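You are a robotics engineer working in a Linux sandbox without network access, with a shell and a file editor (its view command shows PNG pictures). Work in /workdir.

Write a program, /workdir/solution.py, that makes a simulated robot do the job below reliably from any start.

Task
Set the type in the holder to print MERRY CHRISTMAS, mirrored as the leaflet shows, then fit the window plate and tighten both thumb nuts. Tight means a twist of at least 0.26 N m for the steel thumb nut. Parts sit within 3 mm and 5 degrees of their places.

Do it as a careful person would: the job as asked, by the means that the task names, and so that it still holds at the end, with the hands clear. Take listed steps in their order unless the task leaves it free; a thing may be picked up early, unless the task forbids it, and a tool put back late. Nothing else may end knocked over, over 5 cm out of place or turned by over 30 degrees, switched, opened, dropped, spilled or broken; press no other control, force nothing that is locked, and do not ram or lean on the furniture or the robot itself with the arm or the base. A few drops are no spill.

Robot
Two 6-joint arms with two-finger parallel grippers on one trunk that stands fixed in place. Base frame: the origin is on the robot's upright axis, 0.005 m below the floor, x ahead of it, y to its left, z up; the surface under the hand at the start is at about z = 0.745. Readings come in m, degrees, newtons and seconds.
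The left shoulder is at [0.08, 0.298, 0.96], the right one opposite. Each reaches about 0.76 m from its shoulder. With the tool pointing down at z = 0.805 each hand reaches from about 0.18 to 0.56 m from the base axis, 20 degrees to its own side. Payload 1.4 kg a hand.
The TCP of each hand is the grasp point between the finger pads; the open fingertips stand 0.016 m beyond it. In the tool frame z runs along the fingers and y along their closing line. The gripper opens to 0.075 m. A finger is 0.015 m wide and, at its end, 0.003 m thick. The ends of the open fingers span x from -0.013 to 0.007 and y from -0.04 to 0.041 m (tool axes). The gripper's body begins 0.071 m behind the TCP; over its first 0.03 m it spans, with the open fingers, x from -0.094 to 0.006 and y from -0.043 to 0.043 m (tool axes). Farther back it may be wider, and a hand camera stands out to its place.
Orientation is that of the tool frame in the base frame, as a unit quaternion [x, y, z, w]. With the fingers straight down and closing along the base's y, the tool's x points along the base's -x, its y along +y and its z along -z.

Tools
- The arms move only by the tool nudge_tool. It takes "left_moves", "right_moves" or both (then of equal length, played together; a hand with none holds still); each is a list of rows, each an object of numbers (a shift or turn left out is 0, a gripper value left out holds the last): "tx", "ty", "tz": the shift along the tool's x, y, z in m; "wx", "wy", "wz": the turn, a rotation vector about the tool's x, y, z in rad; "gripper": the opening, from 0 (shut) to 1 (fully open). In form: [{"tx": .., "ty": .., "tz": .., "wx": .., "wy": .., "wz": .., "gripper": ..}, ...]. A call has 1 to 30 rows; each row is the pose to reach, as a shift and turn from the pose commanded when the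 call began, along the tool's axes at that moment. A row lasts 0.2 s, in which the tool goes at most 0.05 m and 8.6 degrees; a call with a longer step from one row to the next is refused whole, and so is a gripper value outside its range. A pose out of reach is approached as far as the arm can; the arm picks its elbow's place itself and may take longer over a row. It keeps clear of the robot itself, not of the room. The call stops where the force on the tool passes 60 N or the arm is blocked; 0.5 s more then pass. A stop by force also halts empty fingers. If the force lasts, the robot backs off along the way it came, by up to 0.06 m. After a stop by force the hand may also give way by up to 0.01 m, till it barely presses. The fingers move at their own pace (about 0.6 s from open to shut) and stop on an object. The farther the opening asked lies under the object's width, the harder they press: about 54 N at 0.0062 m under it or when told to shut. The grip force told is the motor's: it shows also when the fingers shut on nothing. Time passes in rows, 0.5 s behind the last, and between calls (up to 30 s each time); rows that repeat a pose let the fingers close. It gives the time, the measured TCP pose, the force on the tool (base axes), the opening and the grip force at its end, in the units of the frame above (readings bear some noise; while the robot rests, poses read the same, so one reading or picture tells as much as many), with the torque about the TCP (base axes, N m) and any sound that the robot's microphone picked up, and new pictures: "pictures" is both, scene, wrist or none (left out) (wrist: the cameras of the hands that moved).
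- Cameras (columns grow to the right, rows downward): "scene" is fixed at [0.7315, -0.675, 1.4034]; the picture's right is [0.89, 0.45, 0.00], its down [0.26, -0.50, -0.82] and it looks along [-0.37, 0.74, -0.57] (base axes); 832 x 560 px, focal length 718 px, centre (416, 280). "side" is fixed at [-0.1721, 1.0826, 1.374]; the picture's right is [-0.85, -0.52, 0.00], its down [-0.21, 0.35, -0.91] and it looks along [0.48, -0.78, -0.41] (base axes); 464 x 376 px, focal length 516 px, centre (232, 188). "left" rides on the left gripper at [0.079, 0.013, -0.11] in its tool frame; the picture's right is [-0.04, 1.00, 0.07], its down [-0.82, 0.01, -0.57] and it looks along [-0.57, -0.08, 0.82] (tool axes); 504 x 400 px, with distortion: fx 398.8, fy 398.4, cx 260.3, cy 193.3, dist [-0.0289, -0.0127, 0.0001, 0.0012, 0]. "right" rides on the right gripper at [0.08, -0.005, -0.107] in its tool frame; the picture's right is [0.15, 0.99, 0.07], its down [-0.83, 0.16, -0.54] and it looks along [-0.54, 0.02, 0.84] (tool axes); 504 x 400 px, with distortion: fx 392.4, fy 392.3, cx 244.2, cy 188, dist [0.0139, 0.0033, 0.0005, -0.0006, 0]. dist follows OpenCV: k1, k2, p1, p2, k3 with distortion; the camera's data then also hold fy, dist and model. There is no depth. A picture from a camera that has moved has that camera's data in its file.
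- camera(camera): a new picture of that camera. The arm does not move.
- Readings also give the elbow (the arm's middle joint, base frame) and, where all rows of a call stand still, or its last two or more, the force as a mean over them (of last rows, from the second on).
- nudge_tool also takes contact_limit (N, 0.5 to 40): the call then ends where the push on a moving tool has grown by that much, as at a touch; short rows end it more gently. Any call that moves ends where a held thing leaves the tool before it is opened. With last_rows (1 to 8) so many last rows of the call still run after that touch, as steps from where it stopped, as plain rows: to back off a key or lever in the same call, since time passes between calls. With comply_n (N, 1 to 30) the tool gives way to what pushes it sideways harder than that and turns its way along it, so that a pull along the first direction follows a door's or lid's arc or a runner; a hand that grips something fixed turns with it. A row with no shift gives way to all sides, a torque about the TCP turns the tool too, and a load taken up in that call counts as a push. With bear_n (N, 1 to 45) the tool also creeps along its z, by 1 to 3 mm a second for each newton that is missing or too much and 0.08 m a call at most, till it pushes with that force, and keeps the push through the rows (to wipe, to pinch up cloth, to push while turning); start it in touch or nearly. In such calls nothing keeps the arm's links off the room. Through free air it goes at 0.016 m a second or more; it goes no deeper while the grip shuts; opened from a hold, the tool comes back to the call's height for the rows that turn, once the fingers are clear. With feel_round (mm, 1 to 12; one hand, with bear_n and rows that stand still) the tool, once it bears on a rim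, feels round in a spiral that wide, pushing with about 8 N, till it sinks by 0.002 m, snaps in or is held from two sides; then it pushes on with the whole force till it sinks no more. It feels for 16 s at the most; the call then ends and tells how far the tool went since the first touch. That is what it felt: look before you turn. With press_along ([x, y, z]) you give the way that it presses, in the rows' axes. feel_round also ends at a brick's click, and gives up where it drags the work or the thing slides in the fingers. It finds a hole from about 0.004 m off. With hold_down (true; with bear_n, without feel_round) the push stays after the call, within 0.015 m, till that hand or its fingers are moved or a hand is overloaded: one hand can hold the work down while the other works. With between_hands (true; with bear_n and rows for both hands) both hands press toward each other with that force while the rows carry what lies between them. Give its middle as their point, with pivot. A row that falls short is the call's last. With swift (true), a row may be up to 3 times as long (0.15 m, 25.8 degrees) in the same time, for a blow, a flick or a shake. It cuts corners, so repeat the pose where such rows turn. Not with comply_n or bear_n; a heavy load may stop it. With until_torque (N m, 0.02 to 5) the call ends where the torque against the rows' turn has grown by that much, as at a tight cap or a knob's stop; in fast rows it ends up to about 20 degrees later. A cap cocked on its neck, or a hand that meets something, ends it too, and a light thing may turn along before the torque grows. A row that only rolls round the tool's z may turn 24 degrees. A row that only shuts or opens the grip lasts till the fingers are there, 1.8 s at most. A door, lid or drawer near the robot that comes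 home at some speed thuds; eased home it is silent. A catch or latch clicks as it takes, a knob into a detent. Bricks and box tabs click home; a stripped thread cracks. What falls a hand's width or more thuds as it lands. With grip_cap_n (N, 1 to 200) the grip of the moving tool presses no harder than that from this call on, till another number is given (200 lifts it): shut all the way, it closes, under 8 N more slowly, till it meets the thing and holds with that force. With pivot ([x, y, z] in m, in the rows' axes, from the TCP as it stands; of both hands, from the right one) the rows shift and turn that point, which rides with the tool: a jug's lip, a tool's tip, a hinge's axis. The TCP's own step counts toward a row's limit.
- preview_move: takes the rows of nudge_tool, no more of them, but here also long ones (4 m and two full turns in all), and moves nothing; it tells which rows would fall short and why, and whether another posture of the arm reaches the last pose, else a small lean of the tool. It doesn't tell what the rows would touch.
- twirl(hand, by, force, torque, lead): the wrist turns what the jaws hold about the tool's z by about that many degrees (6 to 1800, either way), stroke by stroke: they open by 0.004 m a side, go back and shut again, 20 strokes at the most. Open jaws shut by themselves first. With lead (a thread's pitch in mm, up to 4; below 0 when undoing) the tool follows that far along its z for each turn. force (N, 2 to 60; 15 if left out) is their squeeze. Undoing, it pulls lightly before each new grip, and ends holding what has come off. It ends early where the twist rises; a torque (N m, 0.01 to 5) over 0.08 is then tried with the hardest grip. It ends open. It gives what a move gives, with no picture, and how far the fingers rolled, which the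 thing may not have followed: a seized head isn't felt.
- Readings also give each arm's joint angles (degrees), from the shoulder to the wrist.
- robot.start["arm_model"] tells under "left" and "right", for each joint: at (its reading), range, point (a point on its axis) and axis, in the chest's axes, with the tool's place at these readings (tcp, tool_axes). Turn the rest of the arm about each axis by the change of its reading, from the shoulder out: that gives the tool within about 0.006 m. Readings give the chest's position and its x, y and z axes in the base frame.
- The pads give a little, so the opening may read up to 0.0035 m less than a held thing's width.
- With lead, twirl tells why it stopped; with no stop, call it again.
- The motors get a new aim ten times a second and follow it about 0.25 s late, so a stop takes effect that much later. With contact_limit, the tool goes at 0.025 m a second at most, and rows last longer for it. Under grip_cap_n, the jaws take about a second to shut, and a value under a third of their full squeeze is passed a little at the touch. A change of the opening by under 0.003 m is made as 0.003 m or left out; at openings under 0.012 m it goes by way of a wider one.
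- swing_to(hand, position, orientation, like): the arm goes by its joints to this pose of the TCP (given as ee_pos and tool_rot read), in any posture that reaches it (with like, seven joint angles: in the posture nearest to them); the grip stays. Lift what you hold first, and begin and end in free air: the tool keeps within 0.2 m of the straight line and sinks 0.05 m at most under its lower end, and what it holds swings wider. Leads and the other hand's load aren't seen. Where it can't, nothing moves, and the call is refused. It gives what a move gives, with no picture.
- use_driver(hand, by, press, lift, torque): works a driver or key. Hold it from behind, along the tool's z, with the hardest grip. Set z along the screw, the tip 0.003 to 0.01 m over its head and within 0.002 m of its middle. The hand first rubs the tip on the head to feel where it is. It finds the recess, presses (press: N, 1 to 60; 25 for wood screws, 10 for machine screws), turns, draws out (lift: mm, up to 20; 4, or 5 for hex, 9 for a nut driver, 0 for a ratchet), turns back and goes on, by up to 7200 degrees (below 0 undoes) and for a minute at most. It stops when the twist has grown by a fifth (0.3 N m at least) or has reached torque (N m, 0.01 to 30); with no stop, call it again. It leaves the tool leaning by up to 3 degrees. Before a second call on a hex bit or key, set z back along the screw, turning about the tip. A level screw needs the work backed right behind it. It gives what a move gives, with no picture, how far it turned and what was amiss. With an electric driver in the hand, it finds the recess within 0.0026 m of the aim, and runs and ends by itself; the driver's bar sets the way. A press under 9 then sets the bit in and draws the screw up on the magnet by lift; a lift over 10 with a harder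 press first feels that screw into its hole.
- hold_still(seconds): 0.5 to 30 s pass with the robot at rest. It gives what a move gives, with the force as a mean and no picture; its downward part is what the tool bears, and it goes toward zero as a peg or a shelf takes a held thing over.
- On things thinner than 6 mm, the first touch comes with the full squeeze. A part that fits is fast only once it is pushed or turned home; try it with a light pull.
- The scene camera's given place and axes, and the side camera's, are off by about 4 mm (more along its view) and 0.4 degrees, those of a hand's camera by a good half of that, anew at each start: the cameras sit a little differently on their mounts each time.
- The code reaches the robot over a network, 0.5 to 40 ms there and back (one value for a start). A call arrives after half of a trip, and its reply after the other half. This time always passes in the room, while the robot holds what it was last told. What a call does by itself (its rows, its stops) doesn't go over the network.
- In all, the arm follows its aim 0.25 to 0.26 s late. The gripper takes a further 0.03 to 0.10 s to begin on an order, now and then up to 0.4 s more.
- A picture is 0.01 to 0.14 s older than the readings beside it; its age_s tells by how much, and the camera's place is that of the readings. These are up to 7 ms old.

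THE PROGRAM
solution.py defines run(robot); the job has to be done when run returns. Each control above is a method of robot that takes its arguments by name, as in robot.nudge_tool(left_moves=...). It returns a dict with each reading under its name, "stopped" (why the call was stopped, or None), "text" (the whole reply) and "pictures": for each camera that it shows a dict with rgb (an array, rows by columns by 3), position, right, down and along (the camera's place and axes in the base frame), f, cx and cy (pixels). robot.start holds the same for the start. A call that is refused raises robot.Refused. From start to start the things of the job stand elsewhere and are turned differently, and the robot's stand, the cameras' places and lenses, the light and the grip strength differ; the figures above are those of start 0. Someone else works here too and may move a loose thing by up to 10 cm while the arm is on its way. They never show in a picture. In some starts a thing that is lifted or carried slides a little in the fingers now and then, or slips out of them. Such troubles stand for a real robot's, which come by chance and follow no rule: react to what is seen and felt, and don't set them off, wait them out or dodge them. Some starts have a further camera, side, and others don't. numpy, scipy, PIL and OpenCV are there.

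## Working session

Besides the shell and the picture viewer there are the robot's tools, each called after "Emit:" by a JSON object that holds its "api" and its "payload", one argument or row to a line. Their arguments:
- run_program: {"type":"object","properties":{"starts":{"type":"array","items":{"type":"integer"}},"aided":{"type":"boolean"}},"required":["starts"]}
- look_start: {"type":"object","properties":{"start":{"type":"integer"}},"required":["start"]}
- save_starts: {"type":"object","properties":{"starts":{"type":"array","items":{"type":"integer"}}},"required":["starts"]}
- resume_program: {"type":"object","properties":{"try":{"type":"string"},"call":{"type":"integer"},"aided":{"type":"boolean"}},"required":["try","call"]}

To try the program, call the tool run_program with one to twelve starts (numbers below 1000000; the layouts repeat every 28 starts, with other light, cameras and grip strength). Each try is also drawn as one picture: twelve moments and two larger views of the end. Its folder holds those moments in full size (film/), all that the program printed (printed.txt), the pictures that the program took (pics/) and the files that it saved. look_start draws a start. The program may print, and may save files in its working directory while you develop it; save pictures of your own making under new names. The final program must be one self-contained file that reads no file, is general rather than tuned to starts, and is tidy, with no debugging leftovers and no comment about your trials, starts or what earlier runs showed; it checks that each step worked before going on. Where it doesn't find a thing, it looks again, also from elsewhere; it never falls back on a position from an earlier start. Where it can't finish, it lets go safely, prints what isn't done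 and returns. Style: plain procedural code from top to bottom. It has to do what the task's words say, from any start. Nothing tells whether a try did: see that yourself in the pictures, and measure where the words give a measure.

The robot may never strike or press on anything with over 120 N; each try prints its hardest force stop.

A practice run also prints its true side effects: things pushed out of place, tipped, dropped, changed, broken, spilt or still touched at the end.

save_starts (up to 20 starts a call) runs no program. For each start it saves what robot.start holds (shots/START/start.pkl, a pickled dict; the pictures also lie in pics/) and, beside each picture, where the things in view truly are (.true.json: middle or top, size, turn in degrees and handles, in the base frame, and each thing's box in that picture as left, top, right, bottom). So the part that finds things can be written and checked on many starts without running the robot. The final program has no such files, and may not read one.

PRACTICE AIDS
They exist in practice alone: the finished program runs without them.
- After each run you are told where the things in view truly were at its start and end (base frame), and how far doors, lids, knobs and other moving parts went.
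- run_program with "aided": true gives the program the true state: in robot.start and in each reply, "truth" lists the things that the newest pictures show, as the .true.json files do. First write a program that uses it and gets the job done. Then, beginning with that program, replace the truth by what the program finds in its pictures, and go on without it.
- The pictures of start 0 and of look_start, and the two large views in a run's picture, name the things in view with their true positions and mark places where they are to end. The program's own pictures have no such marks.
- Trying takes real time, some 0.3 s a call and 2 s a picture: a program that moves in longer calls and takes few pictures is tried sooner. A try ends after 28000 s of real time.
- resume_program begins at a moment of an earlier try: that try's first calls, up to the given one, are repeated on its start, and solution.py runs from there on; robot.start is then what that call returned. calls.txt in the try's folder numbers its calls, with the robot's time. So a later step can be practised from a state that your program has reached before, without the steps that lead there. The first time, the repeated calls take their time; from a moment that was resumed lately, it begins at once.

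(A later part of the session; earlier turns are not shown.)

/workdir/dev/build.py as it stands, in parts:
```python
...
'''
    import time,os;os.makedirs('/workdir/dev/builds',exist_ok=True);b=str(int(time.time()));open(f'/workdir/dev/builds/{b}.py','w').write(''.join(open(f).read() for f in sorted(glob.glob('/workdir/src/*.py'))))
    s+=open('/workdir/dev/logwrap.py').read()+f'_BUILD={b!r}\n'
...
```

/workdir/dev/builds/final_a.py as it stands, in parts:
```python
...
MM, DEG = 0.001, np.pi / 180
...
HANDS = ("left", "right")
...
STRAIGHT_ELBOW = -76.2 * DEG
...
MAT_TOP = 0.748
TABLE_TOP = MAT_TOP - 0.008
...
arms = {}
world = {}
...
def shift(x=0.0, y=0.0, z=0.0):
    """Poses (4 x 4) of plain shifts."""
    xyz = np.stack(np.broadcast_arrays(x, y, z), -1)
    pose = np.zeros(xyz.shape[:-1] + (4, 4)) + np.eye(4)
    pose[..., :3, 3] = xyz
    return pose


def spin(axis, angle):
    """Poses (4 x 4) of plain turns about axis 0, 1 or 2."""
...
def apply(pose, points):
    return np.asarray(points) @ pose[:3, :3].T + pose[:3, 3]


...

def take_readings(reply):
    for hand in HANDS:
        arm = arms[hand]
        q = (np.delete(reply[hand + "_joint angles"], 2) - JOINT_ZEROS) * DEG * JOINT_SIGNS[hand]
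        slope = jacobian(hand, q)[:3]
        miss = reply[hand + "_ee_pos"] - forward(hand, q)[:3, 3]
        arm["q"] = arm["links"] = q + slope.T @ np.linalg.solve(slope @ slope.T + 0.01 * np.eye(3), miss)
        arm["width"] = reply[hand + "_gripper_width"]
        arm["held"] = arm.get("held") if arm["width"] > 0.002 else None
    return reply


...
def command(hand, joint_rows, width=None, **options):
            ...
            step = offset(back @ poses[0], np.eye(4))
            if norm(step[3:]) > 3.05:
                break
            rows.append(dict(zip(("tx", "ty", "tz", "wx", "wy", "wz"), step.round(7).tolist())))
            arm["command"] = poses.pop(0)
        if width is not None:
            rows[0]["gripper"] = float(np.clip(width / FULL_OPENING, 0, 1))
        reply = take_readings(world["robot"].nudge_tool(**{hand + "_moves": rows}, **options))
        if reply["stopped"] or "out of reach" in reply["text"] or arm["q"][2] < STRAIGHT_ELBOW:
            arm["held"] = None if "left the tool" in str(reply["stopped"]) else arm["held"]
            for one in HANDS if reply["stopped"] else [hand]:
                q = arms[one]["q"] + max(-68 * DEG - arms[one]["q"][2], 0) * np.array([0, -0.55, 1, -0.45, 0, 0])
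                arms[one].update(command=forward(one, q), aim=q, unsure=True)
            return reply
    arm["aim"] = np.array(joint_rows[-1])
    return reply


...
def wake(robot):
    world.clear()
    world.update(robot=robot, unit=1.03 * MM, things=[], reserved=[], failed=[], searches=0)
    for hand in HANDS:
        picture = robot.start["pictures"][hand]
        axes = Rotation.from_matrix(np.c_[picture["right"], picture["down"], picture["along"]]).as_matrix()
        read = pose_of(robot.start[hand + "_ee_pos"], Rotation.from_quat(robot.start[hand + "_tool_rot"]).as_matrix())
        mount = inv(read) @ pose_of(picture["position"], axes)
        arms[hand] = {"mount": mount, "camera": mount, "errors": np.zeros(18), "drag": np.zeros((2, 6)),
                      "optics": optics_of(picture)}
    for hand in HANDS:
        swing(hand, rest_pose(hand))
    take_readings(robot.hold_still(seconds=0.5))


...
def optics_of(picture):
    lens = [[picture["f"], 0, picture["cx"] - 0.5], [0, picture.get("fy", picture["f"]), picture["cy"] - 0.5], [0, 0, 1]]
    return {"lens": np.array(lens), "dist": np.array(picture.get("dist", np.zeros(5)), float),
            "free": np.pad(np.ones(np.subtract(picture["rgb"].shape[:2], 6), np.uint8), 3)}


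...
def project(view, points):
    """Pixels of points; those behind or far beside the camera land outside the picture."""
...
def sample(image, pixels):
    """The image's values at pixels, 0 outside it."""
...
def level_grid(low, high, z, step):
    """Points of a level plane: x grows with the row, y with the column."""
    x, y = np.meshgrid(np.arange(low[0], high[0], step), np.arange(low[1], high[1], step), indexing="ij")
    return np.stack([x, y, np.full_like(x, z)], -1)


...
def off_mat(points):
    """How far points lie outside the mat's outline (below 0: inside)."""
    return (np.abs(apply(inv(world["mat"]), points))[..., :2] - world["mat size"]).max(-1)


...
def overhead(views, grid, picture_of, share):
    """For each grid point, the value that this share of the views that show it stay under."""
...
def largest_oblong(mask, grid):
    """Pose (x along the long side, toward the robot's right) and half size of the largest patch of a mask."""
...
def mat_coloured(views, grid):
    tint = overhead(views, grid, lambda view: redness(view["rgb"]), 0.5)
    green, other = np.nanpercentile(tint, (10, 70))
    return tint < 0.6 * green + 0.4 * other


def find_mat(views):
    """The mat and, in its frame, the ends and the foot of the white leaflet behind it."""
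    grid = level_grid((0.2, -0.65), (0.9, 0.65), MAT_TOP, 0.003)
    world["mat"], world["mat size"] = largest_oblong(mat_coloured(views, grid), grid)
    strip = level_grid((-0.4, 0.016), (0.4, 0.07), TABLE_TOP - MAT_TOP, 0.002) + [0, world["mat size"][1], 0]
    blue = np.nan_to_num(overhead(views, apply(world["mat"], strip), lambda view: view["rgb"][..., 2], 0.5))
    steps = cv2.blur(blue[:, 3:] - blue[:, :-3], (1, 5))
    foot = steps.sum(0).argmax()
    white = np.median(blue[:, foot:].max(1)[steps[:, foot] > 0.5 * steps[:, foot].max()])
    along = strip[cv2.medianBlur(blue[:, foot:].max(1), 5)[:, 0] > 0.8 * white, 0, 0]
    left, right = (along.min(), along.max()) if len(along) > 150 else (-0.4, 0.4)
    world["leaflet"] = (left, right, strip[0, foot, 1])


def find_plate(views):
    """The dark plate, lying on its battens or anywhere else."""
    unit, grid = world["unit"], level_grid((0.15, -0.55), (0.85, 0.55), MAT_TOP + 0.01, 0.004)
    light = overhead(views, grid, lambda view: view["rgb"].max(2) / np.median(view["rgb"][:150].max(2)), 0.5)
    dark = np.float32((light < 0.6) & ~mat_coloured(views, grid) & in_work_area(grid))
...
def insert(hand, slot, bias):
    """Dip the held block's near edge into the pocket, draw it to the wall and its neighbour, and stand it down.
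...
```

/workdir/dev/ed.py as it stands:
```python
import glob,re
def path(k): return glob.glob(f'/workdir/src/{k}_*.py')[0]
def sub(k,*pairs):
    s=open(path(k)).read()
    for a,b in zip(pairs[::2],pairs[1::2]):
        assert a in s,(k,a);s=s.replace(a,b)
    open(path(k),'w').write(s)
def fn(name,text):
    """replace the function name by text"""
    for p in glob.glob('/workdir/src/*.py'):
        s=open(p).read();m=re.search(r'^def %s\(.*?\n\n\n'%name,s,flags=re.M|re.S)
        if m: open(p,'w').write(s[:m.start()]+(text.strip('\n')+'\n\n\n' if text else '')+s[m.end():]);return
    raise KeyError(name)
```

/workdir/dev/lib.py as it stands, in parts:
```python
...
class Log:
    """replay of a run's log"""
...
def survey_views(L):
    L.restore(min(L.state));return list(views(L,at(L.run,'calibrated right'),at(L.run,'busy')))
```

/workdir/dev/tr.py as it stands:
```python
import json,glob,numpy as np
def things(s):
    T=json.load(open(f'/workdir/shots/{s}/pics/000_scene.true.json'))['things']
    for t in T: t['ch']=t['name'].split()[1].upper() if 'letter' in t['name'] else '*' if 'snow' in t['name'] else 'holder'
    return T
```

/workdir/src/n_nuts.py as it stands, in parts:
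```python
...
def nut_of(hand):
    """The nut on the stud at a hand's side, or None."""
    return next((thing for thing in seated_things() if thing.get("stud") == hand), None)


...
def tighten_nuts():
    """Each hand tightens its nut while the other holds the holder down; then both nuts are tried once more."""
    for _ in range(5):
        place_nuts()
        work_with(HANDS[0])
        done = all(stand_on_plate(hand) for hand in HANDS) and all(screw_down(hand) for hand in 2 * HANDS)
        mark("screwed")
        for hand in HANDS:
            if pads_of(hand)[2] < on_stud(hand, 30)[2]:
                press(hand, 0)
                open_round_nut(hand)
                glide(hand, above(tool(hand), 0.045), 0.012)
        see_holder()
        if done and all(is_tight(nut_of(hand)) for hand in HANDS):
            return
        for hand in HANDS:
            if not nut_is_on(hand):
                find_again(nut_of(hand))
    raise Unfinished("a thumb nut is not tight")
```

View /tmp/a.png

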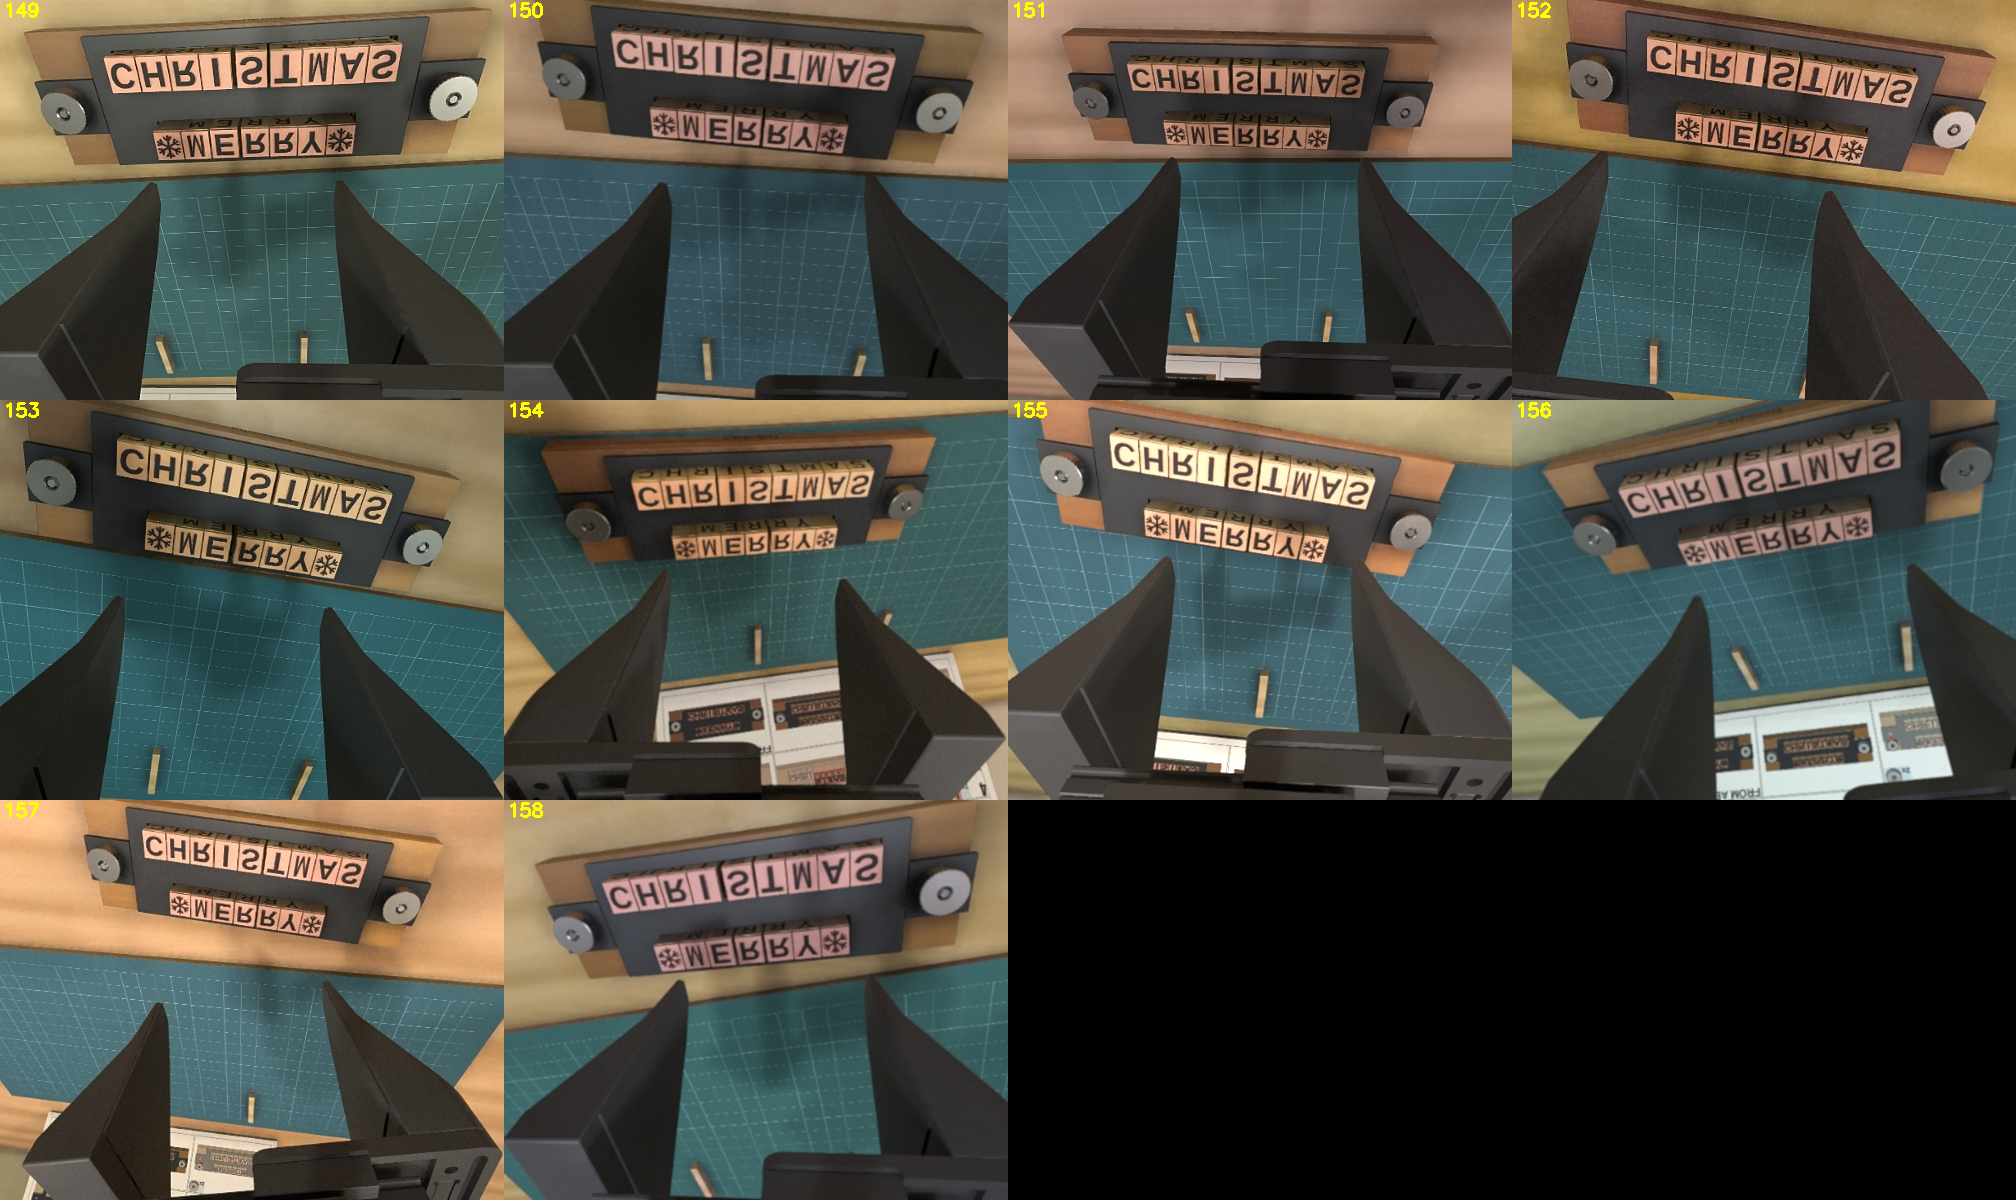

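```bash
cd /workdir; cat > /tmp/e.py <<'E'
import sys,re;sys.path.insert(0,'/workdir/dev')
from ed import *
sub('c','''def take_readings(reply):''','''def note_loss(hand):
    if arms[hand]["held"]:
        print(f"A {arms[hand]['held']['kind']} slipped out of the {hand} hand")
        arms[hand]["held"] = None


def take_readings(reply):''','''        arm["held"] = arm.get("held") if arm["width"] > 0.002 else None
''','''        if arm["width"] <= 0.002:
            note_loss(hand)
''','''        if reply["stopped"] or "out of reach" in reply["text"] or arm["q"][2] < STRAIGHT_ELBOW:
            arm["held"] = None if "left the tool" in str(reply["stopped"]) else arm["held"]
''','''        if "left the tool" in str(reply["stopped"]):
            note_loss(hand)
        if reply["stopped"] or "out of reach" in reply["text"] or arm["q"][2] < STRAIGHT_ELBOW:
''','''"optics": optics_of(picture)}''','''"optics": optics_of(picture), "held": None}''')
sub('n','''for hand in HANDS):
            return
        for hand in HANDS:
            if not nut_is_on''','''for hand in HANDS):
            print("Twist read at the nuts:", " and ".join(f"{nut_of(hand)['twists'][-1]:.2f} N m" for hand in HANDS))
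            return
        for hand in HANDS:
            if not nut_is_on''')
E
python /tmp/e.py; python dev/build.py final; python dev/names.py; python dev/build.py dev/r2.py
cd dev; cat > w4.py <<'E'
from lib import *
import lib
ims=[]
for d in sorted(glob.glob('/workdir/runs/050_*')+glob.glob('/workdir/runs/048_*'))[2:]:
    run=os.path.basename(d);L=Log(run);V=survey_views(L);l,r,f=world['leaflet']
    F=world['mat']@shift((l+r)/2,f,-0.008)@spin(0,68*DEG);g=apply(F,level_grid((-0.22,0),(0.22,0.11),0,0.0008))
    rgb=np.zeros(g.shape);best=np.zeros(g.shape[:2])
    for v in V:
        ln=v['pose'][:3,3]-g;p=project(v,g);q=(sample(v['free'],p)>.99)*(ln@F[:3,2])/norm(ln,axis=-1)**2;m=q>best;rgb[m]=sample(v['rgb'],p)[m];best[m]=q[m]
    im=rgb.transpose(1,0,2)[::-1,:,::-1].astype(np.uint8).copy();cv2.putText(im,run,(3,14),0,.5,(0,0,255));ims.append(im)
cv2.imwrite('/tmp/a.png',np.vstack([np.hstack(ims[k:k+3]) for k in range(0,18,3)]))
E
python w4.py
```

```text
2629 lines
unused globals: ['run']
long lines: 0
2739 lines
```

View /tmp/a.png

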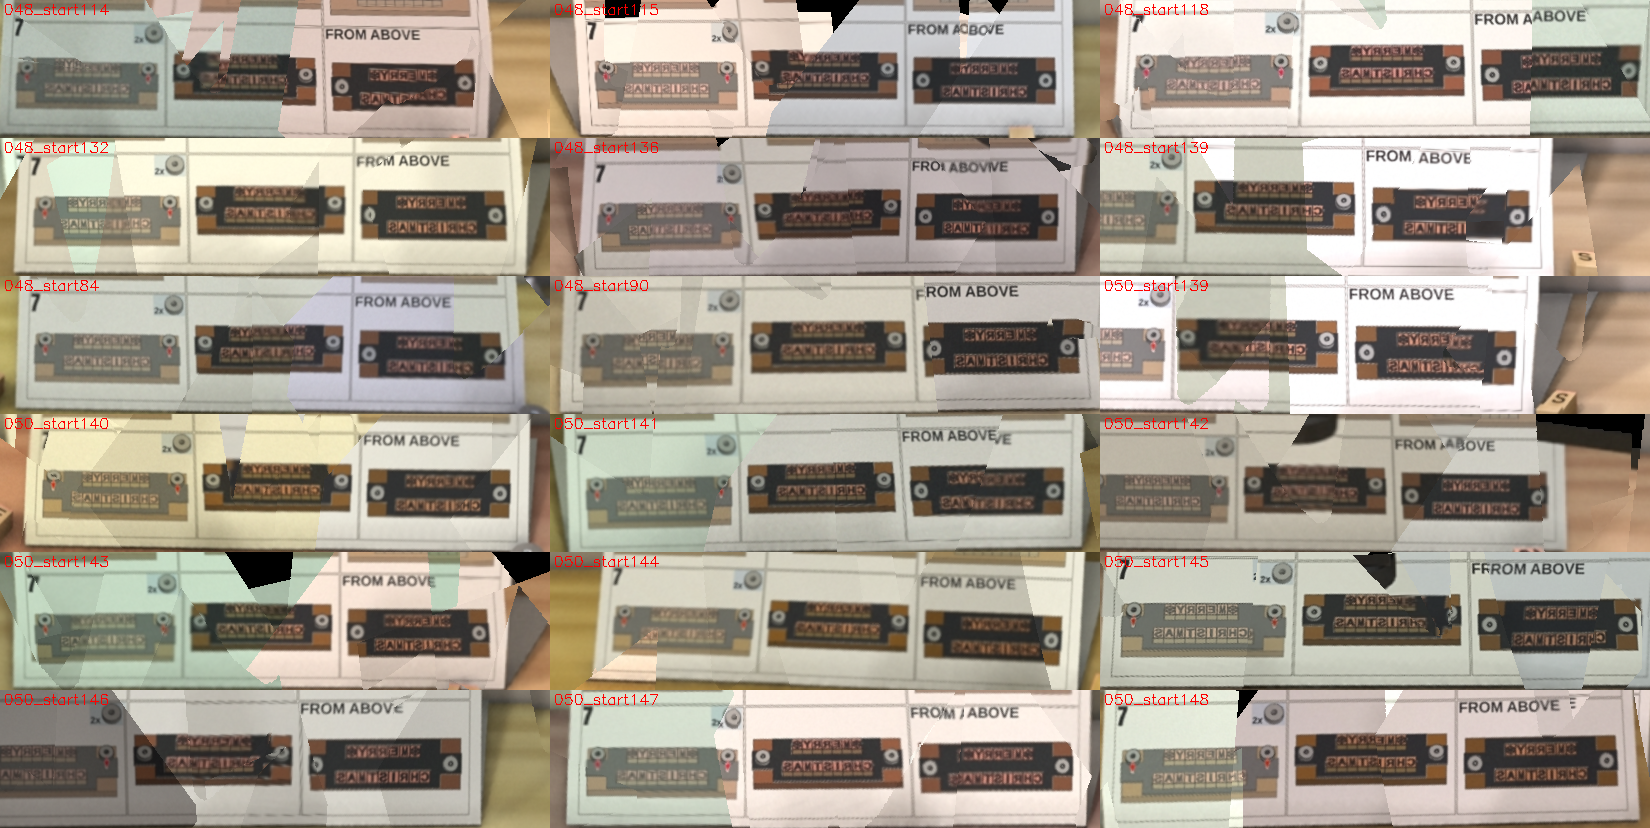

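```bash
cd /workdir/dev; cat > w5.py <<'E'
from lib import *
import lib
ims=[];D={}
for d in sorted(glob.glob('/workdir/runs/050_*')+glob.glob('/workdir/runs/048_*')+glob.glob('/workdir/runs/047_*')+glob.glob('/workdir/runs/045_*')):
    run=os.path.basename(d);L=Log(run);V=survey_views(L);find_mat(V);l,r,f=world['leaflet']
    print(run,'%.0f %.0f w%.0f f%.0f'%(l/MM,r/MM,(r-l)/MM,(f-world['mat size'][1])/MM),world['mat size']/MM,'%.3f'%(world['unit']/MM))
    strip=level_grid((-0.4,0.016),(0.4,0.07),TABLE_TOP-MAT_TOP,0.002)+[0,world["mat size"][1],0]
    rgb=np.stack([np.nan_to_num(overhead(V,apply(world['mat'],strip),lambda v:v['rgb'][...,c],0.5)) for c in (2,1,0)],-1)
    ratio=np.nan_to_num(overhead(V,apply(world['mat'],strip),lambda v:np.float32(v['rgb'][...,2]/(v['rgb'][...,0]+5.)),0.5))
    D[run]=(rgb,ratio)
    im=np.hstack([rgb,np.repeat(ratio[...,None],3,2)*400-170]).clip(0,255).transpose(1,0,2)[::-1].astype(np.uint8).copy()
    for e in (l,r): im[:,min(int((e+.4)/.002),399)]=(0,0,255)
    cv2.putText(im,run[:3]+run[9:],(3,14),0,.4,(0,255,0));ims.append(im)
pickle.dump(D,open('/tmp/leaf.pkl','wb'))
cv2.imwrite('/tmp/a.png',np.vstack([np.hstack(ims[k:k+4]) for k in range(0,40,4)]))
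E
python w5.py
```

```text
045_start101 -126 288 w414 f44 [329.15 152.08] 0.984
045_start103 -136 270 w406 f42 [326.37 152.48] 0.954
045_start106 -222 186 w408 f26 [348.13 160.55] 0.999
045_start109 -400 214 w614 f44 [334.76 148.43] 0.957
045_start110 -222 212 w434 f32 [344.12 155.21] 0.925
045_start111 -242 206 w448 f38 [336.58 154.62] 1.042
045_start87 -190 200 w390 f36 [343.79 159.33] 0.989
045_start94 -180 264 w444 f32 [341.44 159.06] 1.045
045_start96 -220 194 w414 f34 [326.51 151.  ] 0.980
045_start98 -218 230 w448 f26 [327.33 158.37] 1.058
047_start100 -194 254 w448 f26 [333.78 158.21] 1.050
047_start108 -144 240 w384 f34 [336.43 155.19] 1.055
047_start84 -182 238 w420 f22 [345.65 150.07] 0.958
047_start85 -192 328 w520 f28 [341.21 159.7 ] 0.986
047_start87 -198 196 w394 f34 [343.29 160.32] 0.991
047_start89 -252 196 w448 f28 [350.29 156.29] 1.034
047_start90 -218 204 w422 f38 [336.89 157.62] 1.013
047_start91 -230 186 w416 f28 [324.6  148.45] 0.960
047_start93 -164 230 w394 f38 [332.99 149.94] 1.069
047_start99 -178 284 w462 f36 [345.03 151.85] 0.942
048_start108 -162 240 w402 f32 [334.57 154.46] 1.055
048_start112 -166 230 w396 f22 [346.42 150.92] 0.965
048_start114 -100 364 w464 f26 [330.88 155.53] 1.066
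048_start115 -200 202 w402 f36 [343.29 160.07] 0.989
048_start118 -232 200 w432 f38 [336.42 157.71] 1.014
048_start132 -198 216 w414 f34 [331.53 157.5 ] 0.956
048_start136 -146 238 w384 f30 [336.2  154.75] 1.051
048_start139 -240 376 w616 f42 [335.85 153.06] 1.049
048_start84 -172 240 w412 f24 [346.2  148.87] 0.962
048_start90 -226 204 w430 f36 [336.56 158.58] 1.015
050_start139 -234 398 w632 f42 [335.81 153.44] 1.049
050_start140 -174 226 w400 f22 [344.81 150.7 ] 0.962
050_start141 -186 218 w404 f30 [340.65 158.34] 0.990
050_start142 -86 398 w484 f26 [332.33 156.25] 1.067
050_start143 -188 216 w404 f36 [342.78 160.45] 0.991
050_start144 -266 132 w398 f44 [344.43 148.63] 1.010
050_start145 -248 198 w446 f28 [349.97 156.51] 1.035
050_start146 -118 208 w326 f40 [337.17 157.15] 1.011
050_start147 -240 184 w424 f26 [325.32 149.75] 0.963
050_start148 -204 230 w434 f40 [328.37 151.81] 0.966
```

View /tmp/a.png

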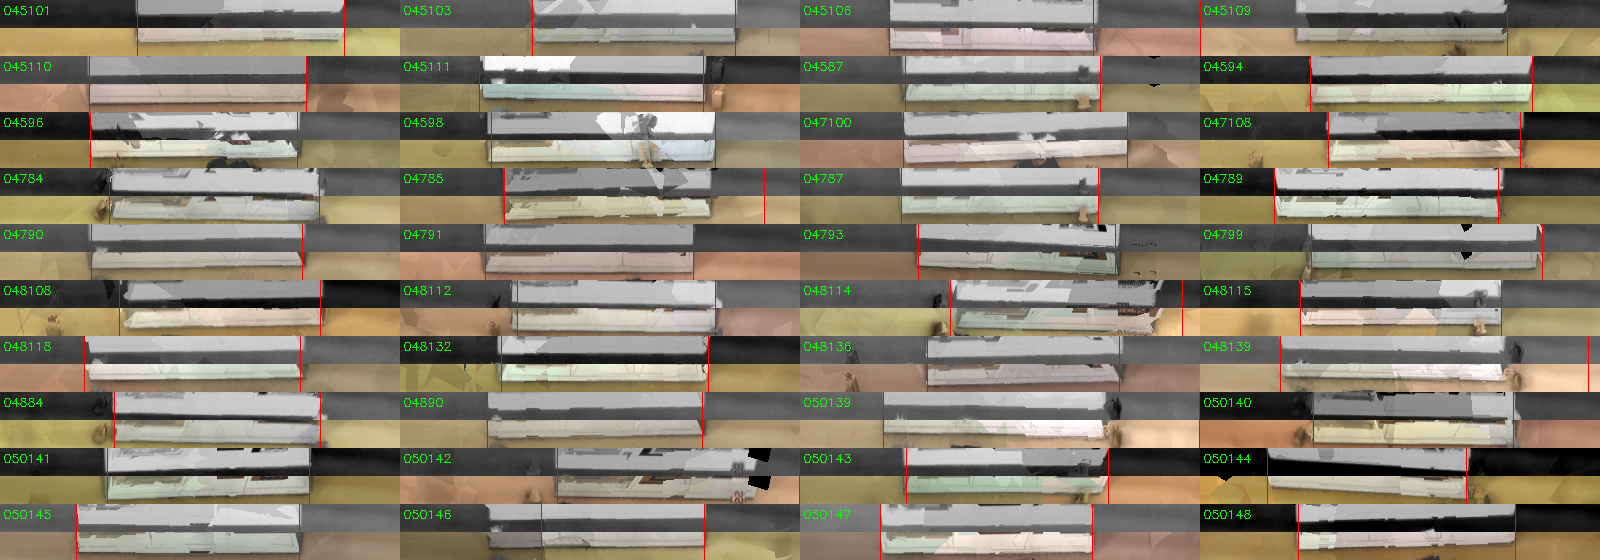

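```bash
cd /workdir/dev; cat > /tmp/e.py <<'E'
import sys,re;sys.path.insert(0,'/workdir/dev')
from ed import *
fn('find_mat','''def find_mat(views):
    grid = level_grid((0.2, -0.65), (0.9, 0.65), MAT_TOP, 0.003)
    world["mat"], world["mat size"] = largest_oblong(mat_coloured(views, grid), grid)


def find_leaflet(views):
    """The ends and the foot of the white leaflet behind the mat, in the mat's frame."""
    strip = level_grid((-0.44, 0.016), (0.44, 0.07), TABLE_TOP - MAT_TOP, 0.002) + [0, world["mat size"][1], 0]
    points = apply(world["mat"], strip)
    blue = np.nan_to_num(overhead(views, points, lambda view: view["rgb"][..., 2], 0.5))
    foot = (blue[:, 3:] - blue[:, :-3]).sum(0).argmax()
    pale = overhead(views, points, lambda view: np.float32(view["rgb"][..., 2] / (view["rgb"][..., 0] + 5.0)), 0.5)
    profile = np.median(np.nan_to_num(pale, nan=np.nanmedian(pale))[:, foot + 2:foot + 12], axis=1)
    rise = np.convolve(np.pad(profile, 10, "edge"), np.repeat((1, -1), 10), "valid")
    spans = [(a, b) for a, b in itertools.combinations(range(len(strip)), 2) if 180 < b - a < 250]
    left, right = max(spans, key=lambda span: rise[span[0]] - rise[span[1]])
    world["leaflet"] = (strip[left, 0, 0], strip[right - 1, 0, 0], strip[0, foot, 1])
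''')
sub('h','''    find_mat(views)
''','''    find_mat(views)
    find_leaflet(views)
''')
E
python /tmp/e.py; sed -i 's/find_mat(V);/find_mat(V);find_leaflet(V);/' w5.py; python w5.py | cut -d'[' -f1 | paste - - - -
```

```text
045_start101 -128 284 w412 f44 	045_start103 -132 272 w404 f42 	045_start106 -220 192 w412 f26 	045_start109 -208 210 w418 f44 
045_start110 -224 210 w434 f32 	045_start111 -234 210 w444 f38 	045_start87 -194 200 w394 f36 	045_start94 -176 258 w434 f32 
045_start96 -218 196 w414 f34 	045_start98 -224 224 w448 f26 	047_start100 -192 168 w360 f26 	047_start108 -148 246 w394 f34 
047_start84 -176 236 w412 f22 	047_start85 -192 220 w412 f28 	047_start87 -198 198 w396 f34 	047_start89 -246 202 w448 f28 
047_start90 -222 206 w428 f38 	047_start91 -232 184 w416 f28 	047_start93 -166 236 w402 f38 	047_start99 -180 270 w450 f36 
048_start108 -148 244 w392 f32 	048_start112 -176 232 w408 f22 	048_start114 -86 308 w394 f26 	048_start115 -198 200 w398 f36 
048_start118 -222 206 w428 f38 	048_start132 -204 212 w416 f34 	048_start136 -146 242 w388 f30 	048_start139 -236 208 w444 f42 
048_start84 -174 238 w412 f24 	048_start90 -224 206 w430 f36 	050_start139 -234 210 w444 f42 	050_start140 -176 228 w404 f22 
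050_start141 -190 218 w408 f30 	050_start142 -88 310 w398 f26 	050_start143 -192 204 w396 f36 	050_start144 -262 138 w400 f44 
050_start145 -244 200 w444 f28 	050_start146 -220 208 w428 f40 	050_start147 -236 184 w420 f26 	050_start148 -208 226 w434 f40 
```

View /tmp/a.png

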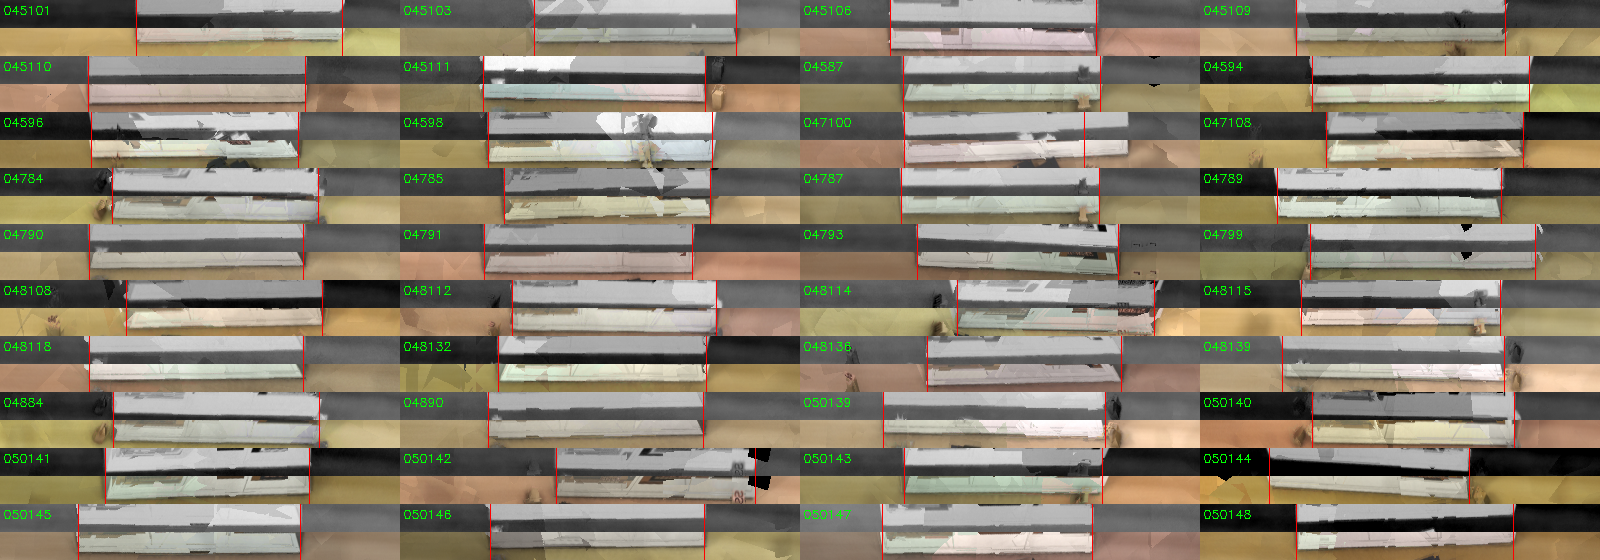

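```bash
cd /workdir/dev; cat > /tmp/e.py <<'E'
import sys,re;sys.path.insert(0,'/workdir/dev')
from ed import *
sub('g','np.median(np.nan_to_num(pale, nan=np.nanmedian(pale))[:, foot + 2:foot + 12], axis=1)','np.nan_to_num(pale, nan=np.nanmedian(pale))[:, foot + 2:foot + 18].mean(1)')
E
python /tmp/e.py; python w5.py | cut -d'[' -f1 | paste - - - -; cd ..; python dev/build.py final; python dev/names.py; python dev/build.py dev/r2.py
```

```text
045_start101 -128 286 w414 f44 	045_start103 -134 272 w406 f42 	045_start106 -220 192 w412 f26 	045_start109 -208 208 w416 f44 
045_start110 -224 212 w436 f32 	045_start111 -234 210 w444 f38 	045_start87 -194 200 w394 f36 	045_start94 -178 260 w438 f32 
045_start96 -218 196 w414 f34 	045_start98 -224 226 w450 f26 	047_start100 -192 254 w446 f26 	047_start108 -146 246 w392 f34 
047_start84 -176 234 w410 f22 	047_start85 -192 220 w412 f28 	047_start87 -198 198 w396 f34 	047_start89 -248 204 w452 f28 
047_start90 -222 208 w430 f38 	047_start91 -232 186 w418 f28 	047_start93 -166 236 w402 f38 	047_start99 -182 272 w454 f36 
048_start108 -144 244 w388 f32 	048_start112 -176 230 w406 f22 	048_start114 -86 308 w394 f26 	048_start115 -200 200 w400 f36 
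048_start118 -222 206 w428 f38 	048_start132 -204 214 w418 f34 	048_start136 -146 244 w390 f30 	048_start139 -238 208 w446 f42 
048_start84 -174 238 w412 f24 	048_start90 -224 206 w430 f36 	050_start139 -234 210 w444 f42 	050_start140 -176 228 w404 f22 
050_start141 -190 220 w410 f30 	050_start142 -88 308 w396 f26 	050_start143 -192 210 w402 f36 	050_start144 -264 138 w402 f44 
050_start145 -244 200 w444 f28 	050_start146 -222 208 w430 f40 	050_start147 -238 184 w422 f26 	050_start148 -208 228 w436 f40 
2635 lines
unused globals: ['run']
long lines: 0
2745 lines
```

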